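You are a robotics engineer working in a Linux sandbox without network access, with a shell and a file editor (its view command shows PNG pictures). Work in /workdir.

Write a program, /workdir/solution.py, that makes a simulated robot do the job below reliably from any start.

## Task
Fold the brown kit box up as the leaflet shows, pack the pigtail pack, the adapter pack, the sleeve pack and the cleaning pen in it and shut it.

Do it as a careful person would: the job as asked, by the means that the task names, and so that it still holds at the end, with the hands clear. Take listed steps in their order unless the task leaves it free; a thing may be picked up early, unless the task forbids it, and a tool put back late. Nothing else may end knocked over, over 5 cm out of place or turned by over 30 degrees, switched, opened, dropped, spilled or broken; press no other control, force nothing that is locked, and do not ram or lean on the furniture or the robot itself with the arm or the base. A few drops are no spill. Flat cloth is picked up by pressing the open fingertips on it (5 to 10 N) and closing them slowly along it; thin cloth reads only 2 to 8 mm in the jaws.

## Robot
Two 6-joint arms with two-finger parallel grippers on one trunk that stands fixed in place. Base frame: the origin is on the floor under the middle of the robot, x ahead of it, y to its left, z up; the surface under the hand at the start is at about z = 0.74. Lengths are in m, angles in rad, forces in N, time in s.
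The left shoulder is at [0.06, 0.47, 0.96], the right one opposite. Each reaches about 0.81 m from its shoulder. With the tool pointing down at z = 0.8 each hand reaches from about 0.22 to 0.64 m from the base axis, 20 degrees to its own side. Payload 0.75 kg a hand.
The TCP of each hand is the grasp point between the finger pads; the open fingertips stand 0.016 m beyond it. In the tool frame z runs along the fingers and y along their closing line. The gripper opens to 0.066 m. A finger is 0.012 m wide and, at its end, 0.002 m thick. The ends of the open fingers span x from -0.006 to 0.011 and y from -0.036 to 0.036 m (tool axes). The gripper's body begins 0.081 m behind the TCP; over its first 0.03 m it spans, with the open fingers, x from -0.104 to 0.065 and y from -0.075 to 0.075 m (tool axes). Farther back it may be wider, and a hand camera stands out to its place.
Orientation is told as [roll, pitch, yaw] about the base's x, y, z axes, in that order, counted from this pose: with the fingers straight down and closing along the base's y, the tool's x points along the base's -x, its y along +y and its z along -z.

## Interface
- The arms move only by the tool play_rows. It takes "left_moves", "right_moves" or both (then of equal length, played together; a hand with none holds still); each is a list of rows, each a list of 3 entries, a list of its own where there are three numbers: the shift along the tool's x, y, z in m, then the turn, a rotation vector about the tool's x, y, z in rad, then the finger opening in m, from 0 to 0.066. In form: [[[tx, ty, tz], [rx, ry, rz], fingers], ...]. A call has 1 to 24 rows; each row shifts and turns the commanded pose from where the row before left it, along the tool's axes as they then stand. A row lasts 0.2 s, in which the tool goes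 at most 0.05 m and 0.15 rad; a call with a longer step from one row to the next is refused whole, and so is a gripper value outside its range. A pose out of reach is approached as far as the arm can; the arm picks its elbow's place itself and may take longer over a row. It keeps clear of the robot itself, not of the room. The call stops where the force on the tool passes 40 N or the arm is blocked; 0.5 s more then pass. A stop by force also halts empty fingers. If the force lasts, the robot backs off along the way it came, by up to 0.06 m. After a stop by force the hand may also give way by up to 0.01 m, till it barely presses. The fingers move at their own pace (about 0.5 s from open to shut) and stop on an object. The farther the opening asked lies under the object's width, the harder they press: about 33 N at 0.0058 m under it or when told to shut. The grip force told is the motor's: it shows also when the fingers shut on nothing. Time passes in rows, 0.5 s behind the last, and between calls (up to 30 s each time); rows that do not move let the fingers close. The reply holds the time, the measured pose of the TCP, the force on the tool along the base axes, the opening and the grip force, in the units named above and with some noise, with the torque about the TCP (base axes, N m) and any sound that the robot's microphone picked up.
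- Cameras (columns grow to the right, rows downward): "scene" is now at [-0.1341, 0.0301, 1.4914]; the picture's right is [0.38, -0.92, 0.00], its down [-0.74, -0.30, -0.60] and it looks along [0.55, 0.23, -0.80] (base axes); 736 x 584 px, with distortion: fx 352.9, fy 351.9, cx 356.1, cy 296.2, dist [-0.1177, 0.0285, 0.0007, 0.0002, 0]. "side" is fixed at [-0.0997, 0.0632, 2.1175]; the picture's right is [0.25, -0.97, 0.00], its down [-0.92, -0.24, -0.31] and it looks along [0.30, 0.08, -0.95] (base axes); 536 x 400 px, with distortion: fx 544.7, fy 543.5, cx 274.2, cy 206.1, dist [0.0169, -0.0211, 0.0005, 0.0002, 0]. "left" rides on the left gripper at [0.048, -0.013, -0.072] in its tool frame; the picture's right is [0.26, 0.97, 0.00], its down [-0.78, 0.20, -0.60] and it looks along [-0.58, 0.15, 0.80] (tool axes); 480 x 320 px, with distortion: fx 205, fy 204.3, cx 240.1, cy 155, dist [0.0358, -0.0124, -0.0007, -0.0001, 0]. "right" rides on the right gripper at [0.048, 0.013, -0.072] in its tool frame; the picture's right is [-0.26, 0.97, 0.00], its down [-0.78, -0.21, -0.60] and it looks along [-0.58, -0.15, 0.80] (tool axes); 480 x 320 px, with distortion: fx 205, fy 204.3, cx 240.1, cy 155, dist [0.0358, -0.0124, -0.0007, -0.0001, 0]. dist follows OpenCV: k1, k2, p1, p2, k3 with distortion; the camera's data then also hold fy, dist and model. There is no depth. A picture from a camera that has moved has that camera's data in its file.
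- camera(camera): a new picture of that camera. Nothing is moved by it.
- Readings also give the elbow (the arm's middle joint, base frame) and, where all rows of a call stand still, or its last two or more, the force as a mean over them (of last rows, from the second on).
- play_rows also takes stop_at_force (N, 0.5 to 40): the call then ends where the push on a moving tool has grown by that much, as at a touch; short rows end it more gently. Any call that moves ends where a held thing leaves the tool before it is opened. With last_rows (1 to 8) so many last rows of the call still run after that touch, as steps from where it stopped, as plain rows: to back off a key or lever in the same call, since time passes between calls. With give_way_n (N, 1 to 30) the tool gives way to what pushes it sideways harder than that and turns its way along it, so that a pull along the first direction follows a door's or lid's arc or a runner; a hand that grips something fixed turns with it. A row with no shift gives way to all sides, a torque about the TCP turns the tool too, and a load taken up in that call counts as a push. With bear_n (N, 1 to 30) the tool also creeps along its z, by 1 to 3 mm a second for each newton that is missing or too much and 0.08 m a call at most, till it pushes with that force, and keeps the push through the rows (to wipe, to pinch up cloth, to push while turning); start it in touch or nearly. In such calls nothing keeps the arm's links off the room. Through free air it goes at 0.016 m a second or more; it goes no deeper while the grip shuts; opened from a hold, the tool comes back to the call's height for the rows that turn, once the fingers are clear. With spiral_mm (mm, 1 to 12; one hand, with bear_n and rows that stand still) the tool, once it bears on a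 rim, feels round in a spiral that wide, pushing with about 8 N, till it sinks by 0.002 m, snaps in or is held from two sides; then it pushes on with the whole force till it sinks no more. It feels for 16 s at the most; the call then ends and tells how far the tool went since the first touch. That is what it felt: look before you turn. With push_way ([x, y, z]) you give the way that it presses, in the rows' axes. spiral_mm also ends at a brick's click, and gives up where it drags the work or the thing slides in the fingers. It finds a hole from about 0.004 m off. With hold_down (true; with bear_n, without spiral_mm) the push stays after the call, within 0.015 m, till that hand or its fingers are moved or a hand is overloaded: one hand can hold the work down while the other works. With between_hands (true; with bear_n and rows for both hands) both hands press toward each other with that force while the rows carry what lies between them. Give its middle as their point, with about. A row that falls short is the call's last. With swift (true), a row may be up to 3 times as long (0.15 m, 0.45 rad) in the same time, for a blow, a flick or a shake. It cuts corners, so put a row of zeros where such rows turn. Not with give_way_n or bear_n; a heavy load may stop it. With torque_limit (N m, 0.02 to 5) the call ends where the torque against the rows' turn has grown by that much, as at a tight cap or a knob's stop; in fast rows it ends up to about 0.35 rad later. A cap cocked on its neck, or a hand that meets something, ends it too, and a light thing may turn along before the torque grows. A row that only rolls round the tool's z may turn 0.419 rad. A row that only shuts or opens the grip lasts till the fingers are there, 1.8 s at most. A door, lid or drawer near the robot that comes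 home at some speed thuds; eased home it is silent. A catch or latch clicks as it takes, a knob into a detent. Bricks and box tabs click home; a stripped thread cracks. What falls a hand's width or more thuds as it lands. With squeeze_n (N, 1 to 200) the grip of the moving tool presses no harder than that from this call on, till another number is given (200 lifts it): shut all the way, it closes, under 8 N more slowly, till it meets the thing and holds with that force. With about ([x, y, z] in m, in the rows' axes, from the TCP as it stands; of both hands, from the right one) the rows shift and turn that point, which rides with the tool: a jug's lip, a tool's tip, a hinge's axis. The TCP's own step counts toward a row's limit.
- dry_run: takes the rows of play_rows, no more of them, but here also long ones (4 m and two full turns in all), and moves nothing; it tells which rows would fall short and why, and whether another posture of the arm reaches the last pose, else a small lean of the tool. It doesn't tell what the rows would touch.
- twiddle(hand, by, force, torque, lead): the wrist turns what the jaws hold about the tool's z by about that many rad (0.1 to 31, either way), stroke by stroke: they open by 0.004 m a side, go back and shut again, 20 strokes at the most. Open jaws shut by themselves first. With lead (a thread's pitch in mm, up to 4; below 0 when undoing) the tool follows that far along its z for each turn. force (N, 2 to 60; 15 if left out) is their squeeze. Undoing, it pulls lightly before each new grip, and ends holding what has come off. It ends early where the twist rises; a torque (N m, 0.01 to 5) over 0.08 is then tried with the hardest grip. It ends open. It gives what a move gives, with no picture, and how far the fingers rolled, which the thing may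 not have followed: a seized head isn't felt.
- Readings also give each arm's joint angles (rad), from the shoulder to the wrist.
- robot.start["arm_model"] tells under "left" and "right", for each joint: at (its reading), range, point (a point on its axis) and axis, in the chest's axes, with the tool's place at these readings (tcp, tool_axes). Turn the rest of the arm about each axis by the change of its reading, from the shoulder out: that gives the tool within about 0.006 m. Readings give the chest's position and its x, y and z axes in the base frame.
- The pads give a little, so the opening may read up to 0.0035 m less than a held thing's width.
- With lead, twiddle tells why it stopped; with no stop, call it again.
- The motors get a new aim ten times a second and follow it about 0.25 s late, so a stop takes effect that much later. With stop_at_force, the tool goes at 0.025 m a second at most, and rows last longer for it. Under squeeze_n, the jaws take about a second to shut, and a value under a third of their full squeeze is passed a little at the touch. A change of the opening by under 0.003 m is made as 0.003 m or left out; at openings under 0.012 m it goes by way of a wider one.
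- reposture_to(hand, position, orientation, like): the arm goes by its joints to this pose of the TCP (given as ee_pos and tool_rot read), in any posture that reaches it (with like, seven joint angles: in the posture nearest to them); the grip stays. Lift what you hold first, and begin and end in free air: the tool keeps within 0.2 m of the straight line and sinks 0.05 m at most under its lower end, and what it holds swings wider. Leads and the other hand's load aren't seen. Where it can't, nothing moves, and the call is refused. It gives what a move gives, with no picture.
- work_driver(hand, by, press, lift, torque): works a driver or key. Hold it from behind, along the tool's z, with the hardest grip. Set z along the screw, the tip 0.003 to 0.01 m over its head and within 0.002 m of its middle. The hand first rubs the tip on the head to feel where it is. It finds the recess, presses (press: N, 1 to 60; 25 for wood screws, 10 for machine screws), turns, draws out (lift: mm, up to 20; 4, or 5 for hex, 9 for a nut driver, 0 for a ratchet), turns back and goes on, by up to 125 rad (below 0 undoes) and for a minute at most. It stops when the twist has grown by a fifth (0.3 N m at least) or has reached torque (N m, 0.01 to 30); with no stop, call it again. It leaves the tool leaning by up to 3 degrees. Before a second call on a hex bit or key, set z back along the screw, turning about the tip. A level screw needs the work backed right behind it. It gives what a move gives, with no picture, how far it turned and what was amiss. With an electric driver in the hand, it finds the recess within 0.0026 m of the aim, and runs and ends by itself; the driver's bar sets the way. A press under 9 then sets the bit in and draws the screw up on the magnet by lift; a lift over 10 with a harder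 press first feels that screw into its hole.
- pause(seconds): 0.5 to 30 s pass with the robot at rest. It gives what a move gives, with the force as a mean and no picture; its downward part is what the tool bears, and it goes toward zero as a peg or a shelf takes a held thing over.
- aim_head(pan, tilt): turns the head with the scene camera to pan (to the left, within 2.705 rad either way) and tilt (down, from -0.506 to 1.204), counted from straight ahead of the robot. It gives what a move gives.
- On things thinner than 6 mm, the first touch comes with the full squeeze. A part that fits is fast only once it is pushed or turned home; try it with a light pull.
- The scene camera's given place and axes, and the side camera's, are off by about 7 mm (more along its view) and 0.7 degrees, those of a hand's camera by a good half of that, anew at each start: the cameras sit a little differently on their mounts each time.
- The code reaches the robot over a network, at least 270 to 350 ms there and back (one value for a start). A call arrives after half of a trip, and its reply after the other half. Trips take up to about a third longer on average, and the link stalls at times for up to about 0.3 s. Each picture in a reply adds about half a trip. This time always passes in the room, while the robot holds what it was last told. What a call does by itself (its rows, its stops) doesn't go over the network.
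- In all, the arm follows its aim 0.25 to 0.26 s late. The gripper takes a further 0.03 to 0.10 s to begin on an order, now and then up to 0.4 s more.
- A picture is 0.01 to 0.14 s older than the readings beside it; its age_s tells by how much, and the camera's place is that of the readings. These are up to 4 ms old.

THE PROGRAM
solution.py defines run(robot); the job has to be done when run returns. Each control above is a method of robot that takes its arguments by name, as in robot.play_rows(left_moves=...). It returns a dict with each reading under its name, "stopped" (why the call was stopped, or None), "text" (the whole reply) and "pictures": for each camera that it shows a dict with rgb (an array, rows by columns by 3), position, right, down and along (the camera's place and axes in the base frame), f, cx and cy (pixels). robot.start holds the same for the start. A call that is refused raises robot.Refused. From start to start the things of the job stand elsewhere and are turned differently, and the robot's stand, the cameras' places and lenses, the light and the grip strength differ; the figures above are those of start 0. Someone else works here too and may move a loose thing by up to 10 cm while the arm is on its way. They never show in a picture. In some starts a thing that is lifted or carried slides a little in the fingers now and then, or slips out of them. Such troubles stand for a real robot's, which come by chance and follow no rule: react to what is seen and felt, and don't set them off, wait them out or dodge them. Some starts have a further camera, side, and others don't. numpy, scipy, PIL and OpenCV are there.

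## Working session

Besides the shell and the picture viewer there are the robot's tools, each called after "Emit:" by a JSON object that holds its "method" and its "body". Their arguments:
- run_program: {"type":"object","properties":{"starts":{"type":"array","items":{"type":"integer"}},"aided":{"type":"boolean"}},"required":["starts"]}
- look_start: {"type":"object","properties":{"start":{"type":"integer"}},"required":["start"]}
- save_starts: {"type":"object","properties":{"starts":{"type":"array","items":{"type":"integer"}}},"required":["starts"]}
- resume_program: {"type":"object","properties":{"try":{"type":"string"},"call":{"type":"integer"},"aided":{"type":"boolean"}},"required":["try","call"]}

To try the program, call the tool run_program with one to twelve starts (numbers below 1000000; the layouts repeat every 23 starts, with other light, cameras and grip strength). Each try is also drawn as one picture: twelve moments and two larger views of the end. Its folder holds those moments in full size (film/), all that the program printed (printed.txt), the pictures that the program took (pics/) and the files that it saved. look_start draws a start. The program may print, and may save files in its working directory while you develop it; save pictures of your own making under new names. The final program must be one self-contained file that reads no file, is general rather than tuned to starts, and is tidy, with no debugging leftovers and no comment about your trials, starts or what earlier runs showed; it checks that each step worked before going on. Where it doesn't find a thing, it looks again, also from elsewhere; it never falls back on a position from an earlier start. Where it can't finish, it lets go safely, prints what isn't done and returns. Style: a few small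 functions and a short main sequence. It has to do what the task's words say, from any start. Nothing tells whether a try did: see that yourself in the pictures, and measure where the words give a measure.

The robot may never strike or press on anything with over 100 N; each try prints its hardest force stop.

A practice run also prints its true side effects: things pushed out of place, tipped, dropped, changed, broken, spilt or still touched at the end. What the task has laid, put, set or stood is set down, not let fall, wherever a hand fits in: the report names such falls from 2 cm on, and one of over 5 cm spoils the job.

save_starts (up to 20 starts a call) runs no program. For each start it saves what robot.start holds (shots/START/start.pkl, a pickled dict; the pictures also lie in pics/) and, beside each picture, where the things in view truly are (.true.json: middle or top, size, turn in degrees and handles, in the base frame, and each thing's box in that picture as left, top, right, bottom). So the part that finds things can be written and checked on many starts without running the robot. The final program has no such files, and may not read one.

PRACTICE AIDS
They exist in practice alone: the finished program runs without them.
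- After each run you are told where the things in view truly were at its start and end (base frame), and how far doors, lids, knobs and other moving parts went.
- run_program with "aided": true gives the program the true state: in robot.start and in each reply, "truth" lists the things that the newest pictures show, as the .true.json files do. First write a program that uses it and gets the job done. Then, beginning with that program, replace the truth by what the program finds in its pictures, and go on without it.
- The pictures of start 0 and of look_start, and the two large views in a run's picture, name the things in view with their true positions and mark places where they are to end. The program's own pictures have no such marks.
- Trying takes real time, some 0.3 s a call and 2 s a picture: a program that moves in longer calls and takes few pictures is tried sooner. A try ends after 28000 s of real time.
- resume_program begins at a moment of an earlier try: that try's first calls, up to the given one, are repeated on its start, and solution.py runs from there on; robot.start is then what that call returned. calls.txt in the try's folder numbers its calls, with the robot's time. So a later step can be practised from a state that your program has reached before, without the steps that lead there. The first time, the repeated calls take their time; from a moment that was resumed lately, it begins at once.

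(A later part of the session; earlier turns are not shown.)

```bash
cd /workdir && cat src/55_items.py src/58_room.py src/60_fold.py src/65_front.py src/70_pack.py
```

```text
# ---------------------------------------------------------------- the leaflet

# The middles of its drawings in mm, to the right of the board's middle and up from its foot.
DRAWINGS = np.array([(-152, 219), (-53, 226), (47, 225), (149, 224), (-151, 144), (-51, 136), (45, 135), (145, 136),
                     (-153, 51), (-27, 50), (124, 43)])


def on_board(points):
    """Points of the slanting board in the frame of its foot, whose x runs backward."""
    return np.asarray(points) @ np.array([(0, -1, 0), (0.5, 0, 0.866)]) / 1000


def find_leaflet(view):
    """The pose of the leaflet's foot, from the pattern of its drawings, or None."""
    pattern = on_board(DRAWINGS[:, None] + [(0, 0), (-50, 0), (50, 0), (0, 43), (0, -41)])
    brown = cv2.GaussianBlur(view.brown, (0, 0), 1.5)
    best, score = np.array([0.5, 0.3, 0]), 0
    for shift, turning, count in ((0.015, 0.06, 22), (0.004, 0.015, 5)):
        steps = np.arange(-count, count + 1)
        spots, yaws = best[:2] + shift * np.stack(np.meshgrid(steps, steps), -1).reshape(-1, 2), best[2] + turning * steps
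        for yaw in yaws:
            pixels = view.project(place(on_table(0, 0, yaw), pattern) + np.insert(spots, 2, 0, 1)[:, None, None])
            found = sample(brown, pixels)
            rise = np.clip((found[..., :1] - found[..., 1:]) / 0.1, -1, 1)
            scores = ((rise.min(2) + rise.mean(2)) * (sample(view.hidden, pixels[:, :, 0], 1) == 0)).sum(1) / 2
            if scores.max() > score:
                best, score = np.r_[spots[scores.argmax()], yaw], scores.max()
    debug("leaflet", best.round(3), round(score, 1))
    return on_table(*best) if score > 3 else None


def clutter(rig, view):
    """The pixels that the box and the leaflet cover."""
    mask = draw_box(view, rig.box, rig.folds)
    corners = [(x, y, z) for y in (-0.21, 0.21) for x, z in ((0, 0), (0.15, 0), (0.15, 0.26))]
    cv2.fillConvexPoly(mask, cv2.convexHull(np.clip(view.project(place(rig.leaflet, corners)), -9999, 9999).astype(np.int32)), 1)
    return cv2.dilate(mask, np.ones((5, 5)))


# ---------------------------------------------------------------- the things to pack

# Length, width and height in mm; of the pen, its blue body.
ITEMS = {"cleaning pen": (62, 18, 18), "adapter pack": (60, 42, 22), "pigtail pack": (75, 48, 20), "sleeve pack": (70, 34, 18)}
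CELL = 0.002


class Plan:
    """A picture redrawn as from above at the height of the packs' tops, its colours counted from the table's."""

    def __init__(self, view, masked):
        self.grid, self.eye = table_grid(CELL) + 0.02 * Z, view.pose[:3, 3]
        pixels = view.project(self.grid)
        colour = np.dstack([sample(view.colour[..., k], pixels) for k in range(3)])
        seen = sample(masked, pixels, 1) == 0
        bare = colour[seen & (colour.min(2) > 45) & (np.linalg.norm(self.grid[..., :2] - (0.4, -0.1), axis=2) < 0.25)]
        table = np.median(bare, 0) if len(bare) else np.full(3, 128.0)
        grey = np.ptp(np.log((colour + 12) / (table + 12)), axis=2) < 0.2
        robot = (grey & (colour.sum(2) < 0.55 * table.sum()) | (colour.max(2) < 25)).astype(np.uint8)
        seen &= cv2.dilate(cv2.morphologyEx(robot, cv2.MORPH_OPEN, np.ones((9, 9))), np.ones((3, 3))) == 0
        table = cv2.medianBlur(np.where((seen & grey)[..., None], colour, table).astype(np.uint8), 61)
        self.shade = np.log((colour + 12) / (table + 12.0)).transpose(2, 0, 1)
        red, green, blue = self.shade
        tints = (blue - np.maximum(red + 0.1, green), green - np.maximum(red, blue),
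                 np.minimum(green - blue - 1.2 * (red - green), 3 * (red - green) + 0.1), np.minimum(self.shade.min(0), 0.2 - np.ptp(self.shade, axis=0)))
        self.tint = {name: np.clip(tint / 0.1 - 0.5, 0, 1) * seen for name, tint in zip(ITEMS, tints)}
        self.thing = np.max([*self.tint.values(), np.clip(self.shade.max(0) / 0.1 - 0.5, 0, 1) * seen], 0)
        self.bare, self.seen = (np.abs(self.shade).max(0) < 0.12) * seen, seen * 1.0

    def at(self, image, points):
        return sample(image, (points - self.grid[0, 0, :2])[..., ::-1] / CELL)

    def block(self, name, poses):
        """For an item at each x, y and yaw: points round its top, the same round its outline, and the normals there."""
        length, width, height = np.divide(ITEMS[name], 1000)
        rim, out = along_outline(np.array([(-1, -1), (1, -1), (1, 1), (-1, 1)]) * (length / 2, width / 2), 0.007)
        axes = np.stack([np.cos(poses[:, 2:]), np.sin(poses[:, 2:])], -1)
        rim, out = (v[:, :1] * axes + v[:, 1:2] * axes[..., ::-1] * (-1, 1) for v in (rim, out))
        top, sink = poses[:, None, :2] + rim, (self.eye[:2] - poses[:, None, :2]) * height / (self.eye[2] - TABLE)
        return top, top + sink * ((sink * out).sum(2, keepdims=True) > 0), out

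    def contrast(self, points, out):
        inner, outer = points - 0.0025 * out, points + 0.0025 * out
        step = np.max([np.abs(self.at(shade, inner) - self.at(shade, outer)) for shade in self.shade], 0)
        return np.where(self.at(self.seen, inner) * self.at(self.seen, outer) > 0.9, np.tanh(step / 0.3), 0.3).mean(1)

    def fit(self, name, point):
        """How well the item fits near a point, and its x, y and yaw there."""
        best = np.r_[point, 0]
        for shift, turning, count in ((0.004, np.pi / 15, 5), (0.0015, 0.06, 2), (0.0006, 0.02, 2)):
            shifts, turns = shift * np.arange(-count, count + 1), turning * np.arange(-1.5 * count, 1.5 * count + 1)
            poses = best + np.stack(np.meshgrid(shifts, shifts, turns), -1).reshape(-1, 3)
            top, outline, out = self.block(name, poses)
            filled = self.at(self.thing + (1 - self.seen) / 2, np.hstack([top - 0.003 * out, top - 0.009 * out])).mean(1)
            around = self.at(self.bare + (1 - self.seen) / 2 - self.thing, outline + 0.008 * out).mean(1)
            scores = (self.contrast(top, out) + self.contrast(outline, out)) * (0.5 + filled) * (2 + around) / 9
            k = scores.argmax()
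            best = poses[k]
        hue = self.at(self.tint[name], np.vstack([top[k] - 0.003 * out[k], top[k] - 0.009 * out[k], outline[k] - 0.003 * out[k]])).mean()
        return scores[k] * np.tanh(hue / (0.3 if name == "sleeve pack" else 0.06)), best

    def find(self, names):
        """The x, y and yaw of those of the named items that show."""
        found, free = {}, np.linalg.norm(self.grid[..., :2] - (0.42, -0.1), axis=2) < 0.36
        for name in names:
            lure = self.thing * np.tanh(cv2.GaussianBlur(self.tint[name], (0, 0), 10) / 0.03)
            heat = (cv2.GaussianBlur(lure, (0, 0), 7) - cv2.GaussianBlur(lure, (0, 0), 20)) * free
            peaks = np.argwhere((heat == cv2.dilate(heat, np.ones((15, 15)))) & (heat > 0.04))
            fits = sorted((self.fit(name, self.grid[x, y, :2]) for x, y in sorted(peaks, key=lambda cell: -heat[tuple(cell)])[:6]), key=lambda fit: -fit[0])
            fits = [fit for fit in fits if all(np.linalg.norm(fit[1][:2] - other[:2]) > 0.025 for other in found.values())]
            self.fits = {**getattr(self, 'fits', {}), name: fits}
            if fits and fits[0][0] > 0.3:
                found[name] = fits[0][1]
                free &= np.linalg.norm(self.grid[..., :2] - found[name][:2], axis=2) > 0.035
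        debug('items', {n[:3]: (round(f[0][0], 2), f[0][1].round(3)) for n, f in self.fits.items() if f})
        return found


# ---------------------------------------------------------------- room to work in

def off_leaflet(rig, points):
    """How far points are in front of the leaflet or beside it."""
    behind, aside, up = np.moveaxis(place(np.linalg.inv(rig.leaflet), points), -1, 0)
    return np.maximum(0.577 * up - behind, np.abs(aside) - 0.21)


def room(rig, arm, poses, grip=OPEN):
    """For tool poses, how far the arm is from the end of its reach and the hand from the robot's platform and the leaflet."""
    hand = np.array([(x, s * y, z) for s in (-1, 1) for x, y, z in (
        (0, grip / 2 + 0.002, TIP), (0, grip / 2 + 0.031, -0.033), (0.03, grip / 2 + 0.037, -0.06), (-0.03, grip / 2 + 0.037, -0.06),
        (0, 0.08, -0.08), (0.065, 0.03, -0.08), (-0.104, 0.03, -0.08))])
    points = hand @ np.swapaxes(poses[..., :3, :3], -1, -2) + poses[..., None, :3, 3]
    platform = np.maximum(points[..., 0] - 0.168, points[..., 2] - 0.85)
    reach = 0.594 - np.linalg.norm(poses[..., :3, 3] - 0.2 * poses[..., :3, 2] - arm.points[1], axis=-1)
    return np.minimum(reach, np.minimum(platform, off_leaflet(rig, points) - 0.005).min(-1))


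def off_item(name, pose, points):
    """How far points are from an item, seen from above."""
    length, width, _ = ITEMS[name]
    local = np.abs(place(np.linalg.inv(on_table(*pose)), points)[..., :2])
    return (local - (length / 2000 + 0.02 * (name == "cleaning pen"), width / 2000)).max(-1)


def off_items(rig, points, but=None):
    return np.min([np.ones(points.shape[:-1])] + [off_item(name, pose, points) for name, pose in rig.items.items() if name != but], 0)


# ---------------------------------------------------------------- moves about the box (lengths in mm, angles in degrees)

def cos(degrees):
    return np.cos(np.radians(degrees))


def sin(degrees):
    return np.sin(np.radians(degrees))


def spot(base, point, rotation, side=0.0):
    """The tool pose with the fingertips, or a point aside of them, at a point of a frame."""
    return base @ tip_at(np.divide(point, 1000), rotation, side / 1000)


def pushing(pose, base, force, grip=None):
    return Mark(pose, base[:3, :3] @ force, grip)


def raised(pose, height):
    """The pose straight above, with the fingertips at least so high over the table."""
    return frame(pose[:3, :3], pose[:3, 3] + Z * max(0, TABLE + height / 1000 - place(pose, Z * TIP)[2]))


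def hop(rig, arm, pose, grip, height=85):
    """Go up, over and down to a pose."""
    rig.go(arm, raised(arm.goal, height))
    rig.go(arm, raised(pose, height), raised(pose, height - 30), raised(pose, 30), pose, grip=grip)


def work(rig, arm, marks, step, **options):
    if not rig.move({arm: marks}, step / 1000, **options):
        raise Failed(f"the {arm.name} hand was stopped: {rig.reply['stopped']}")


def hold(rig, arm, x, y, force=20):
    """Press the card on the table with shut fingertips, the hand leaning toward its own side."""
    rotation = tool(-10, 38, 80) if arm is rig.right else tool(0, 28, -90)
    hop(rig, arm, spot(rig.box, (x, y, 16), rotation), 0)
    press(rig, arm, spot(rig.box, (x, y, 6), rotation), force)


def press(rig, arm, pose, force):
    work(rig, arm, [Mark(pose, arm.push), Mark(pose, -force * Z)], 4)


def slide(rig, holds, target, force=16):
    """Press fingertips on the card and drag the box toward a pose; holds maps an arm to its point and its rotation."""
    marks, way = {}, between(rig.box, target)
    for arm, (point, rotation) in holds.items():
        hop(rig, arm, spot(rig.box, (*point, 16), rotation), 0)
        start = spot(rig.box, (*point, 4.5), rotation)
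        press(rig, arm, start, force)
        tips = np.array([place(rig.box @ nudge(way * part), np.r_[point, 4.5] / 1000) for part in np.linspace(0, 1, 5)])
        marks[arm] = [Mark(tip_at(tip, start[:3, :3]), force * (0.3 * unit(ahead) - Z)) for tip, ahead in zip(tips, np.gradient(tips, axis=0))]
    far = max(np.linalg.norm(m[-1][0][:3, 3] - m[0][0][:3, 3]) for m in marks.values())
    if not rig.move({arm: [blend(m, part) for part in np.linspace(0, 1, 2 + int(far / 0.008))] for arm, m in marks.items()}, wait=2):
        raise Failed("the box could not be slid")
    rig.box = target
    debug('slid', [(1000 * place(np.linalg.solve(target, a.pose), Z * TIP) - (*holds[a][0], 0)).round(1) for a in holds], [a.force for a in holds])
    for arm in holds:
        let_go(rig, arm)


def blend(marks, part):
    """The mark at a part of the way through evenly spaced marks."""
    k, rest = divmod(min(part, 0.9999) * (len(marks) - 1), 1)
    return marks[int(k)].toward(marks[int(k) + 1], rest)


def let_go(rig, arm):
    work(rig, arm, [arm.goal, raised(arm.goal, 15)], 6)


def crease_frame(rig, name, along):
    """The frame on the table under a flat panel's hinge, with x across the panel."""
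    _, point, bearing, _ = PANELS[name]
    return rig.box @ frame(turn(Z * np.radians(bearing)), np.r_[point, 0] / 1000) @ frame(position=Y * along / 1000)


def finger(base, spin, x, z, lean=8, push=(0, 0, 0), grip=66, outer=1):
    """The mark for the outer (or the inner) fingertip at a point of a crease's frame, pointing toward the hinge."""
    rotation = tool(spin, lean, 180)
    return pushing(spot(base, (x, 0, z), rotation, outer * grip / 2 * np.sign(rotation[0, 1])), base, push, grip / 1000)


def lift_edge(rig, arm, base, width, spin, angle=50, lean=8, clear=10):
    """Let one finger close on a flat panel's edge with a steady force and carry the edge up, so that the crease sets."""
    mark = partial(finger, base, spin, lean=lean)
    for attempt in range(4):
        hop(rig, arm, mark(width + clear, 9).pose, OPEN, 60 if attempt else 85)
        work(rig, arm, [mark(width + 9, 0, push=(0, 0, -4)), mark(width + 4, 0, push=(-1, 0, -4))], 3)
        rig.move({arm: [mark(width + 4, 0, push=(-4, 0, -3))._replace(grip=0)]}, wait=3, squeeze_n=4.5)
        x, _, z = 1000 * place(np.linalg.solve(base, arm.pose), (0, arm.width / 2 * np.sign(tool(spin)[0, 1]), TIP))
        snap(rig, 'edge', arm, base)
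        first = 1000 * arm.width
        arc = [mark(x + width * (cos(a) - 1), z + width * sin(a), push=(-np.interp(a, (0, 20), (4, 6)), 0, 0),
                    grip=np.interp(a, (0, 20), (first, 54)))._replace(grip=0) for a in np.linspace(0, angle, angle // 5 + 1)]
        held = rig.move({arm: arc[:3]}, 0.006) and rig.move({arm: arc[3:]}, 0.006, wait=1, squeeze_n=7) and arm.width > 0.03
        snap(rig, 'lifted %s' % held, arm, base)
        arm.grip = OPEN
        rig.move({arm: [arm.goal]}, wait=1, squeeze_n=200)
        if held:
            return work(rig, arm, [mark(width + 8, 28)], 10)
    raise Failed("a panel's edge could not be lifted")


def push_over(rig, arm, base, width, spin, angle, leans=(8, 8), grip=66):
    """Get a finger under a lifted panel and push it round its hinge."""
    mark = partial(finger, base, spin, grip=grip)

    def under(a, force=2):
        radius, behind = width - min(3 + 0.3 * a, 11), 1.5 if grip else 3.5
        x, z = radius * cos(a) + behind * sin(a), 1.5 + radius * sin(a) - behind * cos(a)
        return mark(x, max(z, 3), np.interp(a, (0, angle), leans), (-force * sin(a), 0, force * cos(a)))

    work(rig, arm, [mark(width + 12, 5, leans[0])] + [under(a) for a in np.linspace(0, angle, angle // 9)], 8, wait=1)
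    snap(rig, 'folded', arm, base)
    work(rig, arm, [under(a, 0) for a in np.linspace(angle, 0.5 * angle, 6)] + [mark(width * cos(0.5 * angle) + 22, width - 8, leans[0])], 12)


def fold_up(rig, arm, name, width, angle, spin, along=0):
    spin -= PANELS[name][2]
    lift_edge(rig, arm, crease_frame(rig, name, along), width, spin)
    push_over(rig, arm, crease_frame(rig, name, along), width, spin, angle)
    rig.folds[name] = 0.57 * (angle - 11)


def fold_ear(rig, arm, sx, sy, angle):
    """Sweep an ear round with one finger, then squeeze it toward its side so that it stays in."""
    def behind(a, upright, gap, grip):
        up, inward = np.array([sx * cos(upright), 0, sin(upright)]), np.array([-sx * sin(upright), 0, cos(upright)])
        way, back = cos(a) * sy * Y + sin(a) * inward, sin(a) * sy * Y - cos(a) * inward
        point = np.array([sx * 91.5, sy * 88.2, 1.5]) + 26 * up + 35 * way + gap * back
        return Mark(spot(rig.box, point, tool(sx * sy * min(a * 2 / 3, 90)), sy * grip / 2), grip=grip / 1000)

    hop(rig, arm, behind(0, 72, 27, 66).pose, OPEN)
    stages = np.array([(0, 72, 16, 66), (90, 72, 9, 62), (135, 78, 4, 40), (150, 86, 3, 26), (168, 90, 2, 13)])
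    sweep = [behind(a, *(np.interp(a, stages[:, 0], s) for s in stages.T[1:])) for a in np.linspace(0, angle, angle // 11)]
    rig.move({arm: sweep}, 0.009, wait=1)
    snap(rig, 'ear', arm)
    work(rig, arm, [sweep[-3], raised(sweep[-3].pose, 70)], 8)
    tell(rig, 'left', arm, arm.name)
    rig.folds[("near" if sx < 0 else "far") + (" front ear" if sy < 0 else " back ear")] = 0.57 * (angle - 11)


def crease_apex(rig):
    """Lift the inner wall's end and fold it well over while the other hand holds the front wall flat."""
    left, right = rig.arms
    beyond, steep = frame(position=X * 0.0565), tool(0, 42, -90)
    hold(rig, left, 0, 0, 18)
    locate(rig)
    lift_edge(rig, right, crease_frame(rig, "front wall", 0) @ beyond, 53.5, 90)
    rig.go(right, finger(crease_frame(rig, "front wall", 0) @ beyond, 90, 75, 30, 40, grip=0))
    rig.folds.update({"wall top": 14, "inner wall": 10})
    locate(rig)
    let_go(rig, left)
    rig.go(left, spot(rig.box, (0, -118, 16), steep))
    press(rig, left, spot(rig.box, (0, -118, 5), steep), 18)
    push_over(rig, right, crease_frame(rig, "front wall", 0) @ beyond, 53.5, 90, 135, (40, 55), 0)
    rig.go(right, raised(right.goal, 85), parked(right))
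    let_go(rig, left)
    rig.folds.update({"wall top": 60, "inner wall": 9})


def pinch_side(rig, arm, sx):
    """Stand a side upright between the fingers."""
    pose = spot(rig.box, (sx * 91.5, 30, 22), tool(90, 15, -90))
    hop(rig, arm, pose, OPEN)
    work(rig, arm, [Mark(pose, grip=0)], 4, wait=3)
    arm.grip = 0.03
    rig.move({arm: [pose]}, wait=2)


def roll_front(rig):
    """Raise the front wall and pin its top with one hand; with the other, stand the sides up and roll the inner wall in."""
    left, right = rig.arms
    base = crease_frame(rig, "front wall", -15)
    mark = partial(finger, base, 90)
    lift_edge(rig, right, base, 54, 90, 25, 30, 36)
    work(rig, right, [mark(60, 5, 35)], 10)
    work(rig, right, [mark(44 * cos(a) + 1.5 * sin(a), 1.5 + 44 * sin(a) - 1.5 * cos(a), max(35, 13 + a / 2), (-2 * sin(a), 0, 0)) for a in range(10, 91, 10)], 8)
    work(rig, right, [mark(1.5, 46, 58, (-2, 0, 0), grip) for grip in (50, 35, 22)] + [mark(1.5, 47, 58, (-2, 0, -9), 13)], 5, wait=1)
    snap(rig, 'pinned', right, base)
    let_go(rig, left)
    for sx in (-1, 1):
        pinch_side(rig, left, sx)
        snap(rig, 'side', right, base)
    save_rig(rig, 'pinned')
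    roll_in(rig)


def roll_in(rig):
    left, right = rig.arms
    mark = partial(finger, crease_frame(rig, "front wall", -15), 90)
    base = crease_frame(rig, "front wall", 45)

    def on_inner_wall(b, grip, force=3.5, gap=0):
        r = np.interp(b, (0, 60), (40, 44))
        x, z = -6.9 - r * cos(b) - (1.5 + gap) * sin(b), 54.5 - r * sin(b) + (1.5 + gap) * cos(b)
        return finger(base, 90, x, z, np.interp(b, (0, 60), (-30, -22)), (force * sin(b), 0, -force * cos(b) - 1), grip, -1)

    hop(rig, left, on_inner_wall(0, 58, 0, 20).pose, 0.058, 100)
    work(rig, left, [on_inner_wall(b, 58) for b in (0, 15, 30, 45)] + [on_inner_wall(64, 44)], 6)
    snap(rig, '64', left, base)
    work(rig, right, [mark(1.5, 47, 58, grip=13), mark(8, 50, 58, grip=30)], 5)
    snap(rig, 'right off', left, base)
    toward_wall = base[:3, :3] @ (cos(22), 0, sin(22))
    work(rig, left, [Mark(frame(position=0.008 * toward_wall) @ left.pose, 2 * Z, 0.01)], 3, wait=3)
    snap(rig, 'squeezed', left, base)
    work(rig, left, [Mark(left.goal, 6 * Z)], 3, wait=1)
    snap(rig, 'lifted', left, base)
    work(rig, left, [Mark(left.goal, -10 * Z)], 3, wait=1)
    snap(rig, 'pressed', left, base)
    for less in (2, 3, 3, 15):
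        left.grip = left.width + less / 1000
        rig.move({left: [Mark(left.goal, -4 * Z)]}, wait=2)
        snap(rig, 'ease', left, base)
    rig.go(left, raised(left.goal, 100), parked(left), step=0.02)
    snap(rig, 'left gone', right, base)
    rig.go(right, mark(25, 65, 58, grip=40), step=0.008)
    rig.go(right, raised(right.goal, 100))


# ---------------------------------------------------------------- packing

SLOTS = {"pigtail pack": (-36, -28), "adapter pack": (-38, 42), "sleeve pack": (40, -30), "cleaning pen": (10, 28)}


def look_for(rig, arm=None):
    """Look where the loose items are; tells which of them show."""
    view = rig.look(arm)
    found = Plan(view, clutter(rig, view)).find([name for name in ITEMS if name not in rig.packed])
    rig.items.update(found)
    return found


def find_items(rig):
    """Look for the loose items with the head, and with a hand for those that the head doesn't see."""
    park(rig)
    rig.items = {}
    look_for(rig)
    for x, y, spin in ((0.27, -0.15, 180), (0.27, -0.28, 150), (0.27, 0, -170), (0.45, -0.1, 0), (0.42, -0.25, 0)):
        if len(rig.items) + len(rig.packed) < len(ITEMS):
            rig.go(rig.right, frame(tool(spin, 15, spin + 180), (x, y, 0.96)), wait=1)
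            look_for(rig, rig.right)


def plan_carry(rig, name, targets):
    """The best way to take an item to one of some poses: the arm, the opening, and the grasp before, at and after lifting."""
    item, ways = on_table(*rig.items[name]), []
    for arm, target, spin, lean, tilt, along, gap in product(rig.arms, targets, (0, 180), (20, -20, 0, 27, -27), (0, 9, -9), (0, 0.015, -0.015), (0.02, 0.01)):
        grip = min(ITEMS[name][1] / 1000 + gap, OPEN)
        grasp = tip_at((along, 0, 0.006), tool(spin, lean))
        tilted = hinge(X, Z * 0.006, np.radians(tilt)) @ grasp
        fingers = place(item, [(along + x, s * (grip / 2 + 0.01), 0) for s in (-1, 1) for x in (-0.008, 0.008)])
        margin = min(room(rig, arm, np.array([item @ tilted, target @ grasp]), grip).min(), off_items(rig, fingers, name).min() + 0.006)
        if margin > 0:
            cost = -min(margin, 0.01) + abs(tilt) / 3000 + abs(along) / 5 + abs(lean) / 30000 - gap / 5
            ways.append((cost, arm, grip, tilted, target @ grasp))
    for _, arm, grip, grasp, end in sorted(ways, key=lambda way: way[0]):
        postures = [arm.posture(pose) for pose in (item @ grasp, end)]
        if all(q is not None and abs(q[5]) < 2.7 for q in postures):
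            return arm, grip, grasp, end
    return None


def backed(pose, distance):
    return pose @ frame(position=-distance * Z)


def carry(rig, name, targets):
    """Pick an item up after a close look and set it down at one of some poses. Tells whether it got there."""
    for _ in range(3):
        way, before = plan_carry(rig, name, targets), rig.items[name]
        if way is None:
            return False
        arm, grip, grasp, end = way
        hop(rig, arm, backed(on_table(*before) @ grasp, 0.075), grip, 110)
        if name not in look_for(rig, arm):
            return False
        moved = between(on_table(*before), on_table(*rig.items[name]))
        rig.items[name][2] = before[2] + (moved[2] + np.pi / 2) % np.pi - np.pi / 2
        if np.linalg.norm(moved[3:]) < 0.015 and abs(rig.items[name][2] - before[2]) < 0.25:
            break
    start = on_table(*rig.items[name]) @ grasp
    rig.go(arm, backed(start, 0.03), start, step=0.015, wait=1)
    snap(rig, 'at item', arm, on_table(*rig.items[name]))
    arm.grip = 0
    rig.move({arm: [start]}, wait=5, squeeze_n=12)
    snap(rig, 'gripped', arm, on_table(*rig.items[name]))

    def holding():
        return -0.006 < arm.width - ITEMS[name][1] / 1000 < 0.004

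    done = holding() and rig.move({arm: [raised(start, 75), raised(end, 75)]}, 0.025) and holding()
    done = done and rig.move({arm: [raised(end, 25), end]}, 0.012, wait=1) and holding()
    snap(rig, 'put', arm)
    arm.grip = min(ITEMS[name][1] / 1000 + 0.008, OPEN) if done else grip
    rig.move({arm: [arm.goal]}, wait=2, squeeze_n=200)
    rig.go(arm, backed(arm.goal, 0.025), raised(backed(arm.goal, 0.025), 90), step=0.02)
    return done


def slots(rig, name):
    return [rig.box @ frame(turn(Z * yaw), np.r_[SLOTS[name], 3] / 1000) for yaw in (np.pi / 2, -np.pi / 2)]
```

```bash
cd /workdir && for f in mk.py dev/h.py dev/fake.py dev/cp.sh dev/sheet.py dev/e12.py dev/e24.py dev/e26.py dev/e27.py dev/e28.py dev/it.py; do echo "### $f"; cat $f; done
```

```text
### mk.py
#!/usr/bin/env python3
"""mk.py experiment.py [rig.pkl]: build solution.py from src/ and an experiment"""
import sys,glob,base64,zlib,pickle
s=''.join(open(f).read() for f in sorted(glob.glob('/workdir/src/[0-8]*.py')))
if len(sys.argv)>2:
    d=pickle.load(open(sys.argv[2],'rb')); d['rest']['heard']=''; d['rest']['reply']['pictures']={}
    s+='\nBLOB=%r\n'%base64.b64encode(zlib.compress(pickle.dumps(d))).decode()
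open('/workdir/dev/core.py','w').write(s)
s+=(open('/workdir/dev/h.py').read() if 'dev/' in sys.argv[1] else '')+open(sys.argv[1]).read()
open('/workdir/solution.py','w').write(s); compile(s,'s','exec')
### dev/h.py
def B(rig,x,y,z): return place(rig.box,np.array([x,y,z])/1000)
def Rb(rig,*a): return rig.box[:3,:3]@tool(*a)
def where(rig,arm,side=0): return (place(np.linalg.inv(rig.box)@arm.pose,(0,side,TIP))*1000).round(1)
def say(rig,tag,arm,side=0,cam='scene'):
    s=truth_line(rig.robot.camera(camera=cam).get('truth')) if cam else ''
    debug('%4.0f'%rig.reply['time_s'],tag,s,where(rig,arm,side),'F',[(rig.box[:3,:3].T@a.force).round(0).tolist() for a in rig.arms],'w%.1f'%(arm.width*1000),(rig.reply['stopped'] or '')[:80],*[l for l in rig.reply['text'].split('\n') if 'sound' in l or 'heard' in l or 'reach' in l])
def Fb(rig,*f): return rig.box[:3,:3]@np.array(f,float)
def ang(rig,cam='left'): return truth_line(rig.robot.camera(camera=cam).get('truth')).replace('tilt 0','')
def tips(arm,base): return [(place(np.linalg.inv(base)@arm.pose,(0,s*arm.width/2,TIP))*1000).round(1) for s in (-1,1)]
def run(robot):
    rig=load_rig(robot,BLOB)
    try: trial(rig,*rig.arms)
    except Failed as e: debug('FAILED',e)
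def aside(rig,arm): rig.go(arm,raised(arm.goal,85),parked(arm))
def snap(rig,tag,arm,base=None,cams=('scene',)):
    T={}
    for c in cams+(arm.name,):
        for t in rig.robot.camera(camera=c).get('truth') or []: T[t['name']]=t
    base=rig.box if base is None else base
    s=' '.join(w for w in truth_line(list(T.values())).replace('tilt 0 ','').split(' ') if w.split('=')[0] not in globals().get('MUTE',()))
    debug('%4.0f'%rig.reply['time_s'],tag,s,*tips(arm,base),'F',(base[:3,:3].T@arm.force).round(0),'w%.1f'%(arm.width*1000),(rig.reply['stopped'] or '')[:80],*[l for l in rig.reply['text'].split('\n') if 'sound' in l or 'heard' in l or 'reach' in l])
def drag_hold(rig,x,y,at=30):
    L=rig.left; rot=tool(0,35,-90)
    hop(rig,L,spot(rig.box,(0,at,16),rot),0); press(rig,L,spot(rig.box,(0,at,5),rot),18)
    d=np.array([x,y,TABLE])-rig.box[:3,3]; p=L.goal; f=18*(.3*unit(d)-Z)
    work(rig,L,[Mark(p,f),Mark(frame(position=d)@p,f),Mark(frame(position=d)@p,-16*Z)],8)
    rig.box=frame(position=d)@rig.box
### dev/fake.py
#!/usr/bin/env python3
"""run solution.py without a robot: only plans, and tells the closest approach to joint limits and to the platform"""
import sys,os,numpy as np
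os.makedirs('/tmp/fake',exist_ok=True); os.chdir('/tmp/fake')
G={'__name__':'s'}; exec(compile(open('/workdir/solution.py').read(),'solution.py','exec'),G)
rows=[0]
def move(self,paths,step=0.035,wait=0,**o):
    n=0
    for arm,marks in paths.items():
        arm.sq=o.get("squeeze_n",getattr(arm,"sq",200)); plan=arm.plan(marks,step); n=max(n,len(plan)); worst=9
        for q,p,g in plan:
            arm.row(q,p,g); c=arm.solve(arm.command,q)
            worst=min(worst,-1 if c is None else (np.ptp(arm.limits,axis=1)/2-np.abs(c-arm.limits.mean(1))).min())
        if worst<0.005: print('LIMIT',arm.name,round(worst,3),arm.goal[:3,3].round(3),sys._getframe(2).f_code.co_name,sys._getframe(2).f_lineno)
        arm.q=arm.aim; arm.width=.056 if arm.grip==0 and getattr(arm,"sq",200)<100 else arm.grip
    rows[0]+=n+wait+4; self.reply=dict(self.reply,stopped=None)
    return True
G['Rig'].move=move; G['Rig'].settle=lambda *a:None
class Robot:
    def __getattr__(s,n): return lambda **k:{}
for n in ('tell','locate','save_rig','debug','say','snap','ang')+tuple(sys.argv[1:]): G[n]=lambda *a,**k:None
G['run'](Robot()); print('ok, about %d s'%(rows[0]*.2))
### dev/cp.sh
#!/bin/bash
# cp.sh name : copy the newest run's rig and tell the call to resume at
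d=$(ls -d /workdir/runs/* | tail -1); cp $d/$1.pkl /workdir/dev/$1${d##*start}.pkl
t=$(grep "saved $1 at" $d/printed.txt | awk '{print $5}'); echo $d; grep " $t s" $d/calls.txt
### dev/sheet.py
import sys,glob,cv2
from u import grid
run=glob.glob('/workdir/runs/%s*'%sys.argv[1])[0]
ims=[]
for a in sys.argv[3:]:
    n,*crop=a.split(':')
    f=glob.glob(f'{run}/pics/{n}*.png') or glob.glob(f'{run}/film/{n}*.png'); im=cv2.imread(f[0])
    if crop:
        x,y,w,h=map(int,crop[0].split(',')); im=cv2.resize(im[y:y+h,x:x+w],(480,int(480*h/w)),interpolation=cv2.INTER_CUBIC)
    ims.append(im)
cv2.imwrite('/workdir/dev/a.png',grid(ims,int(sys.argv[2])))
### dev/e12.py
def aside(rig,arm): rig.go(arm,raised(arm.goal,85),parked(arm))
def shift(rig,x,y,*loose):
    for _ in range(3):
        if np.hypot(rig.box[0,3]-x,rig.box[1,3]-y)<.005: return
        slide(rig,{rig.left:((0,0),tool())},frame(rig.box[:3,:3],(x,y,TABLE)))
        aside(rig,rig.left); locate(rig,*loose)
def trial(rig,L,R):
    locate(rig)
    fold_up(rig,L,'far side',53.2,132,90,20)
    aside(rig,L); let_go(rig,R); aside(rig,R); locate(rig,'far side')
    shift(rig,.398,.195,'far side')
    hold(rig,R,0,-72,20); locate(rig,'far side')
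    fold_up(rig,L,'near side',53.2,132,90,-20)
    aside(rig,L); let_go(rig,R); aside(rig,R); locate(rig,'far side','near side')
    shift(rig,.36,.195,'far side','near side')
    hold(rig,R,0,-178,14)
    locate(rig,'near side','far side')
    save_rig(rig,'sides')
    for sy in (-1,1):
        for sx in (-1,1):
            fold_ear(rig,L,sx,sy)
    aside(rig,L); let_go(rig,R); aside(rig,R); locate(rig,'near side','far side')
    save_rig(rig,'ears')
### dev/e24.py
def trial(rig,L,R):
    global MUTE
    for sy in (1,-1):
        for sx in (-1,1):
            fold_ear(rig,L,sx,sy,170 if sy>0 else 122)
    MUTE=('LBe','RBe')
    let_go(rig,R); aside(rig,R)
    save_rig(rig,'ears')
    crease_apex(rig)
    drag_hold(rig,.36,.115); locate(rig)
    save_rig(rig,'near')
    roll_front(rig,R)
    aside(rig,R); let_go(rig,L); aside(rig,L);snap(rig,'end',R)
    save_rig(rig,'rolled')
### dev/e26.py
MUTE=('LBe','RBe')
def trial(rig,L,R):
    roll_front(rig)
    park(rig);snap(rig,'end',R)
    save_rig(rig,'rolled')
### dev/e27.py
MUTE=('LBe','RBe')
def trial(rig,L,R):
    rig.folds.update({'near side':89,'far side':89,'near front ear':90,'far front ear':90,'front wall':90,'wall top':85,'inner wall':95})
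    locate(rig)
    rot=tool(90,10,-90)
    hop(rig,L,spot(rig.box,(0,-85,66),rot),0,100); snap(rig,'over',L)
    for f in (6,12,18,25):
        press(rig,L,spot(rig.box,(0,-85,57),rot),f); snap(rig,str(f),L); extra(rig)
    work(rig,L,[L.goal,spot(rig.box,(0,-85,70),rot)],4); snap(rig,'off',L); extra(rig)
    park(rig); locate(rig)
    save_rig(rig,'tray')
### dev/e28.py
MUTE=('LBe','RBe','LFe','RFe','Ls','Rs','FW','WT','IW')
def things(rig):
    debug([(t['name'][:3],t['centre'],t['yaw'],t['tilt']) for t in rig.robot.camera(camera='scene')['truth'] if 'box' not in t['name']])
def trial(rig,L,R):
    rig.folds.update({'near back ear':92,'far back ear':92})
    rig.packed=set(); rig.leaflet=find_leaflet(rig.look()); find_items(rig)
    drag_hold(rig,.35,.055); let_go(rig,L); aside(rig,L); locate(rig)
    for name in sorted(rig.items,key=lambda n:-rig.items[n][1]):
        ok=carry(rig,name,slots(rig,name)); debug(name,ok)
        if ok: rig.packed.add(name); del rig.items[name]
    park(rig); things(rig)
    save_rig(rig,'packed')
### dev/it.py
import sys,time; sys.path.insert(0,'/workdir/dev')
from core import *
import core,u
core.debug=lambda *a:None
ims=[]
for s in map(int,sys.argv[1:]):
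    st=u.start(s); T=u.truth(s); p=st['pictures']['scene']; v=View(p,camera_pose(p))
    b=T['brown kit box']; box=on_table(*b['centre'][:2],np.radians(b['yaw']))
    t=time.time(); rig=type('R',(),dict(box=box,folds={}))(); o=[]
    core.debug=lambda *a:None; rig.leaflet=find_leaflet(v); core.debug=lambda *a:None
    if rig.leaflet is None: rig.leaflet=on_table(2,2,0)
    m=clutter(rig,v); P=Plan(v,m); ims.append(cv2.resize((v.rgb[...,::-1]*(1-.4*m[...,None]*(1,1,0))).astype(np.uint8),(330,262),interpolation=cv2.INTER_AREA))
    P.find(ITEMS)
    for n in ITEMS:
        f=P.fits[n]+[(0,np.zeros(3))]*2; c=np.array(T[n]['centre'][:2]); a=np.radians(T[n]['yaw'])
        if 'pen' in n: c=c-0.01*np.array([np.cos(a),np.sin(a)])
        o.append('%.2f/%.2f %4.0f %4.0f %3.0f'%(f[0][0],f[1][0],*(1000*(f[0][1][:2]-c)),(np.degrees(f[0][1][2]-a)+90)%180-90))
    print('%2d'%s,' | '.join(o),'%.1fs'%(time.time()-t))
cv2.imwrite('/workdir/dev/a.png',u.grid(ims,5))
```

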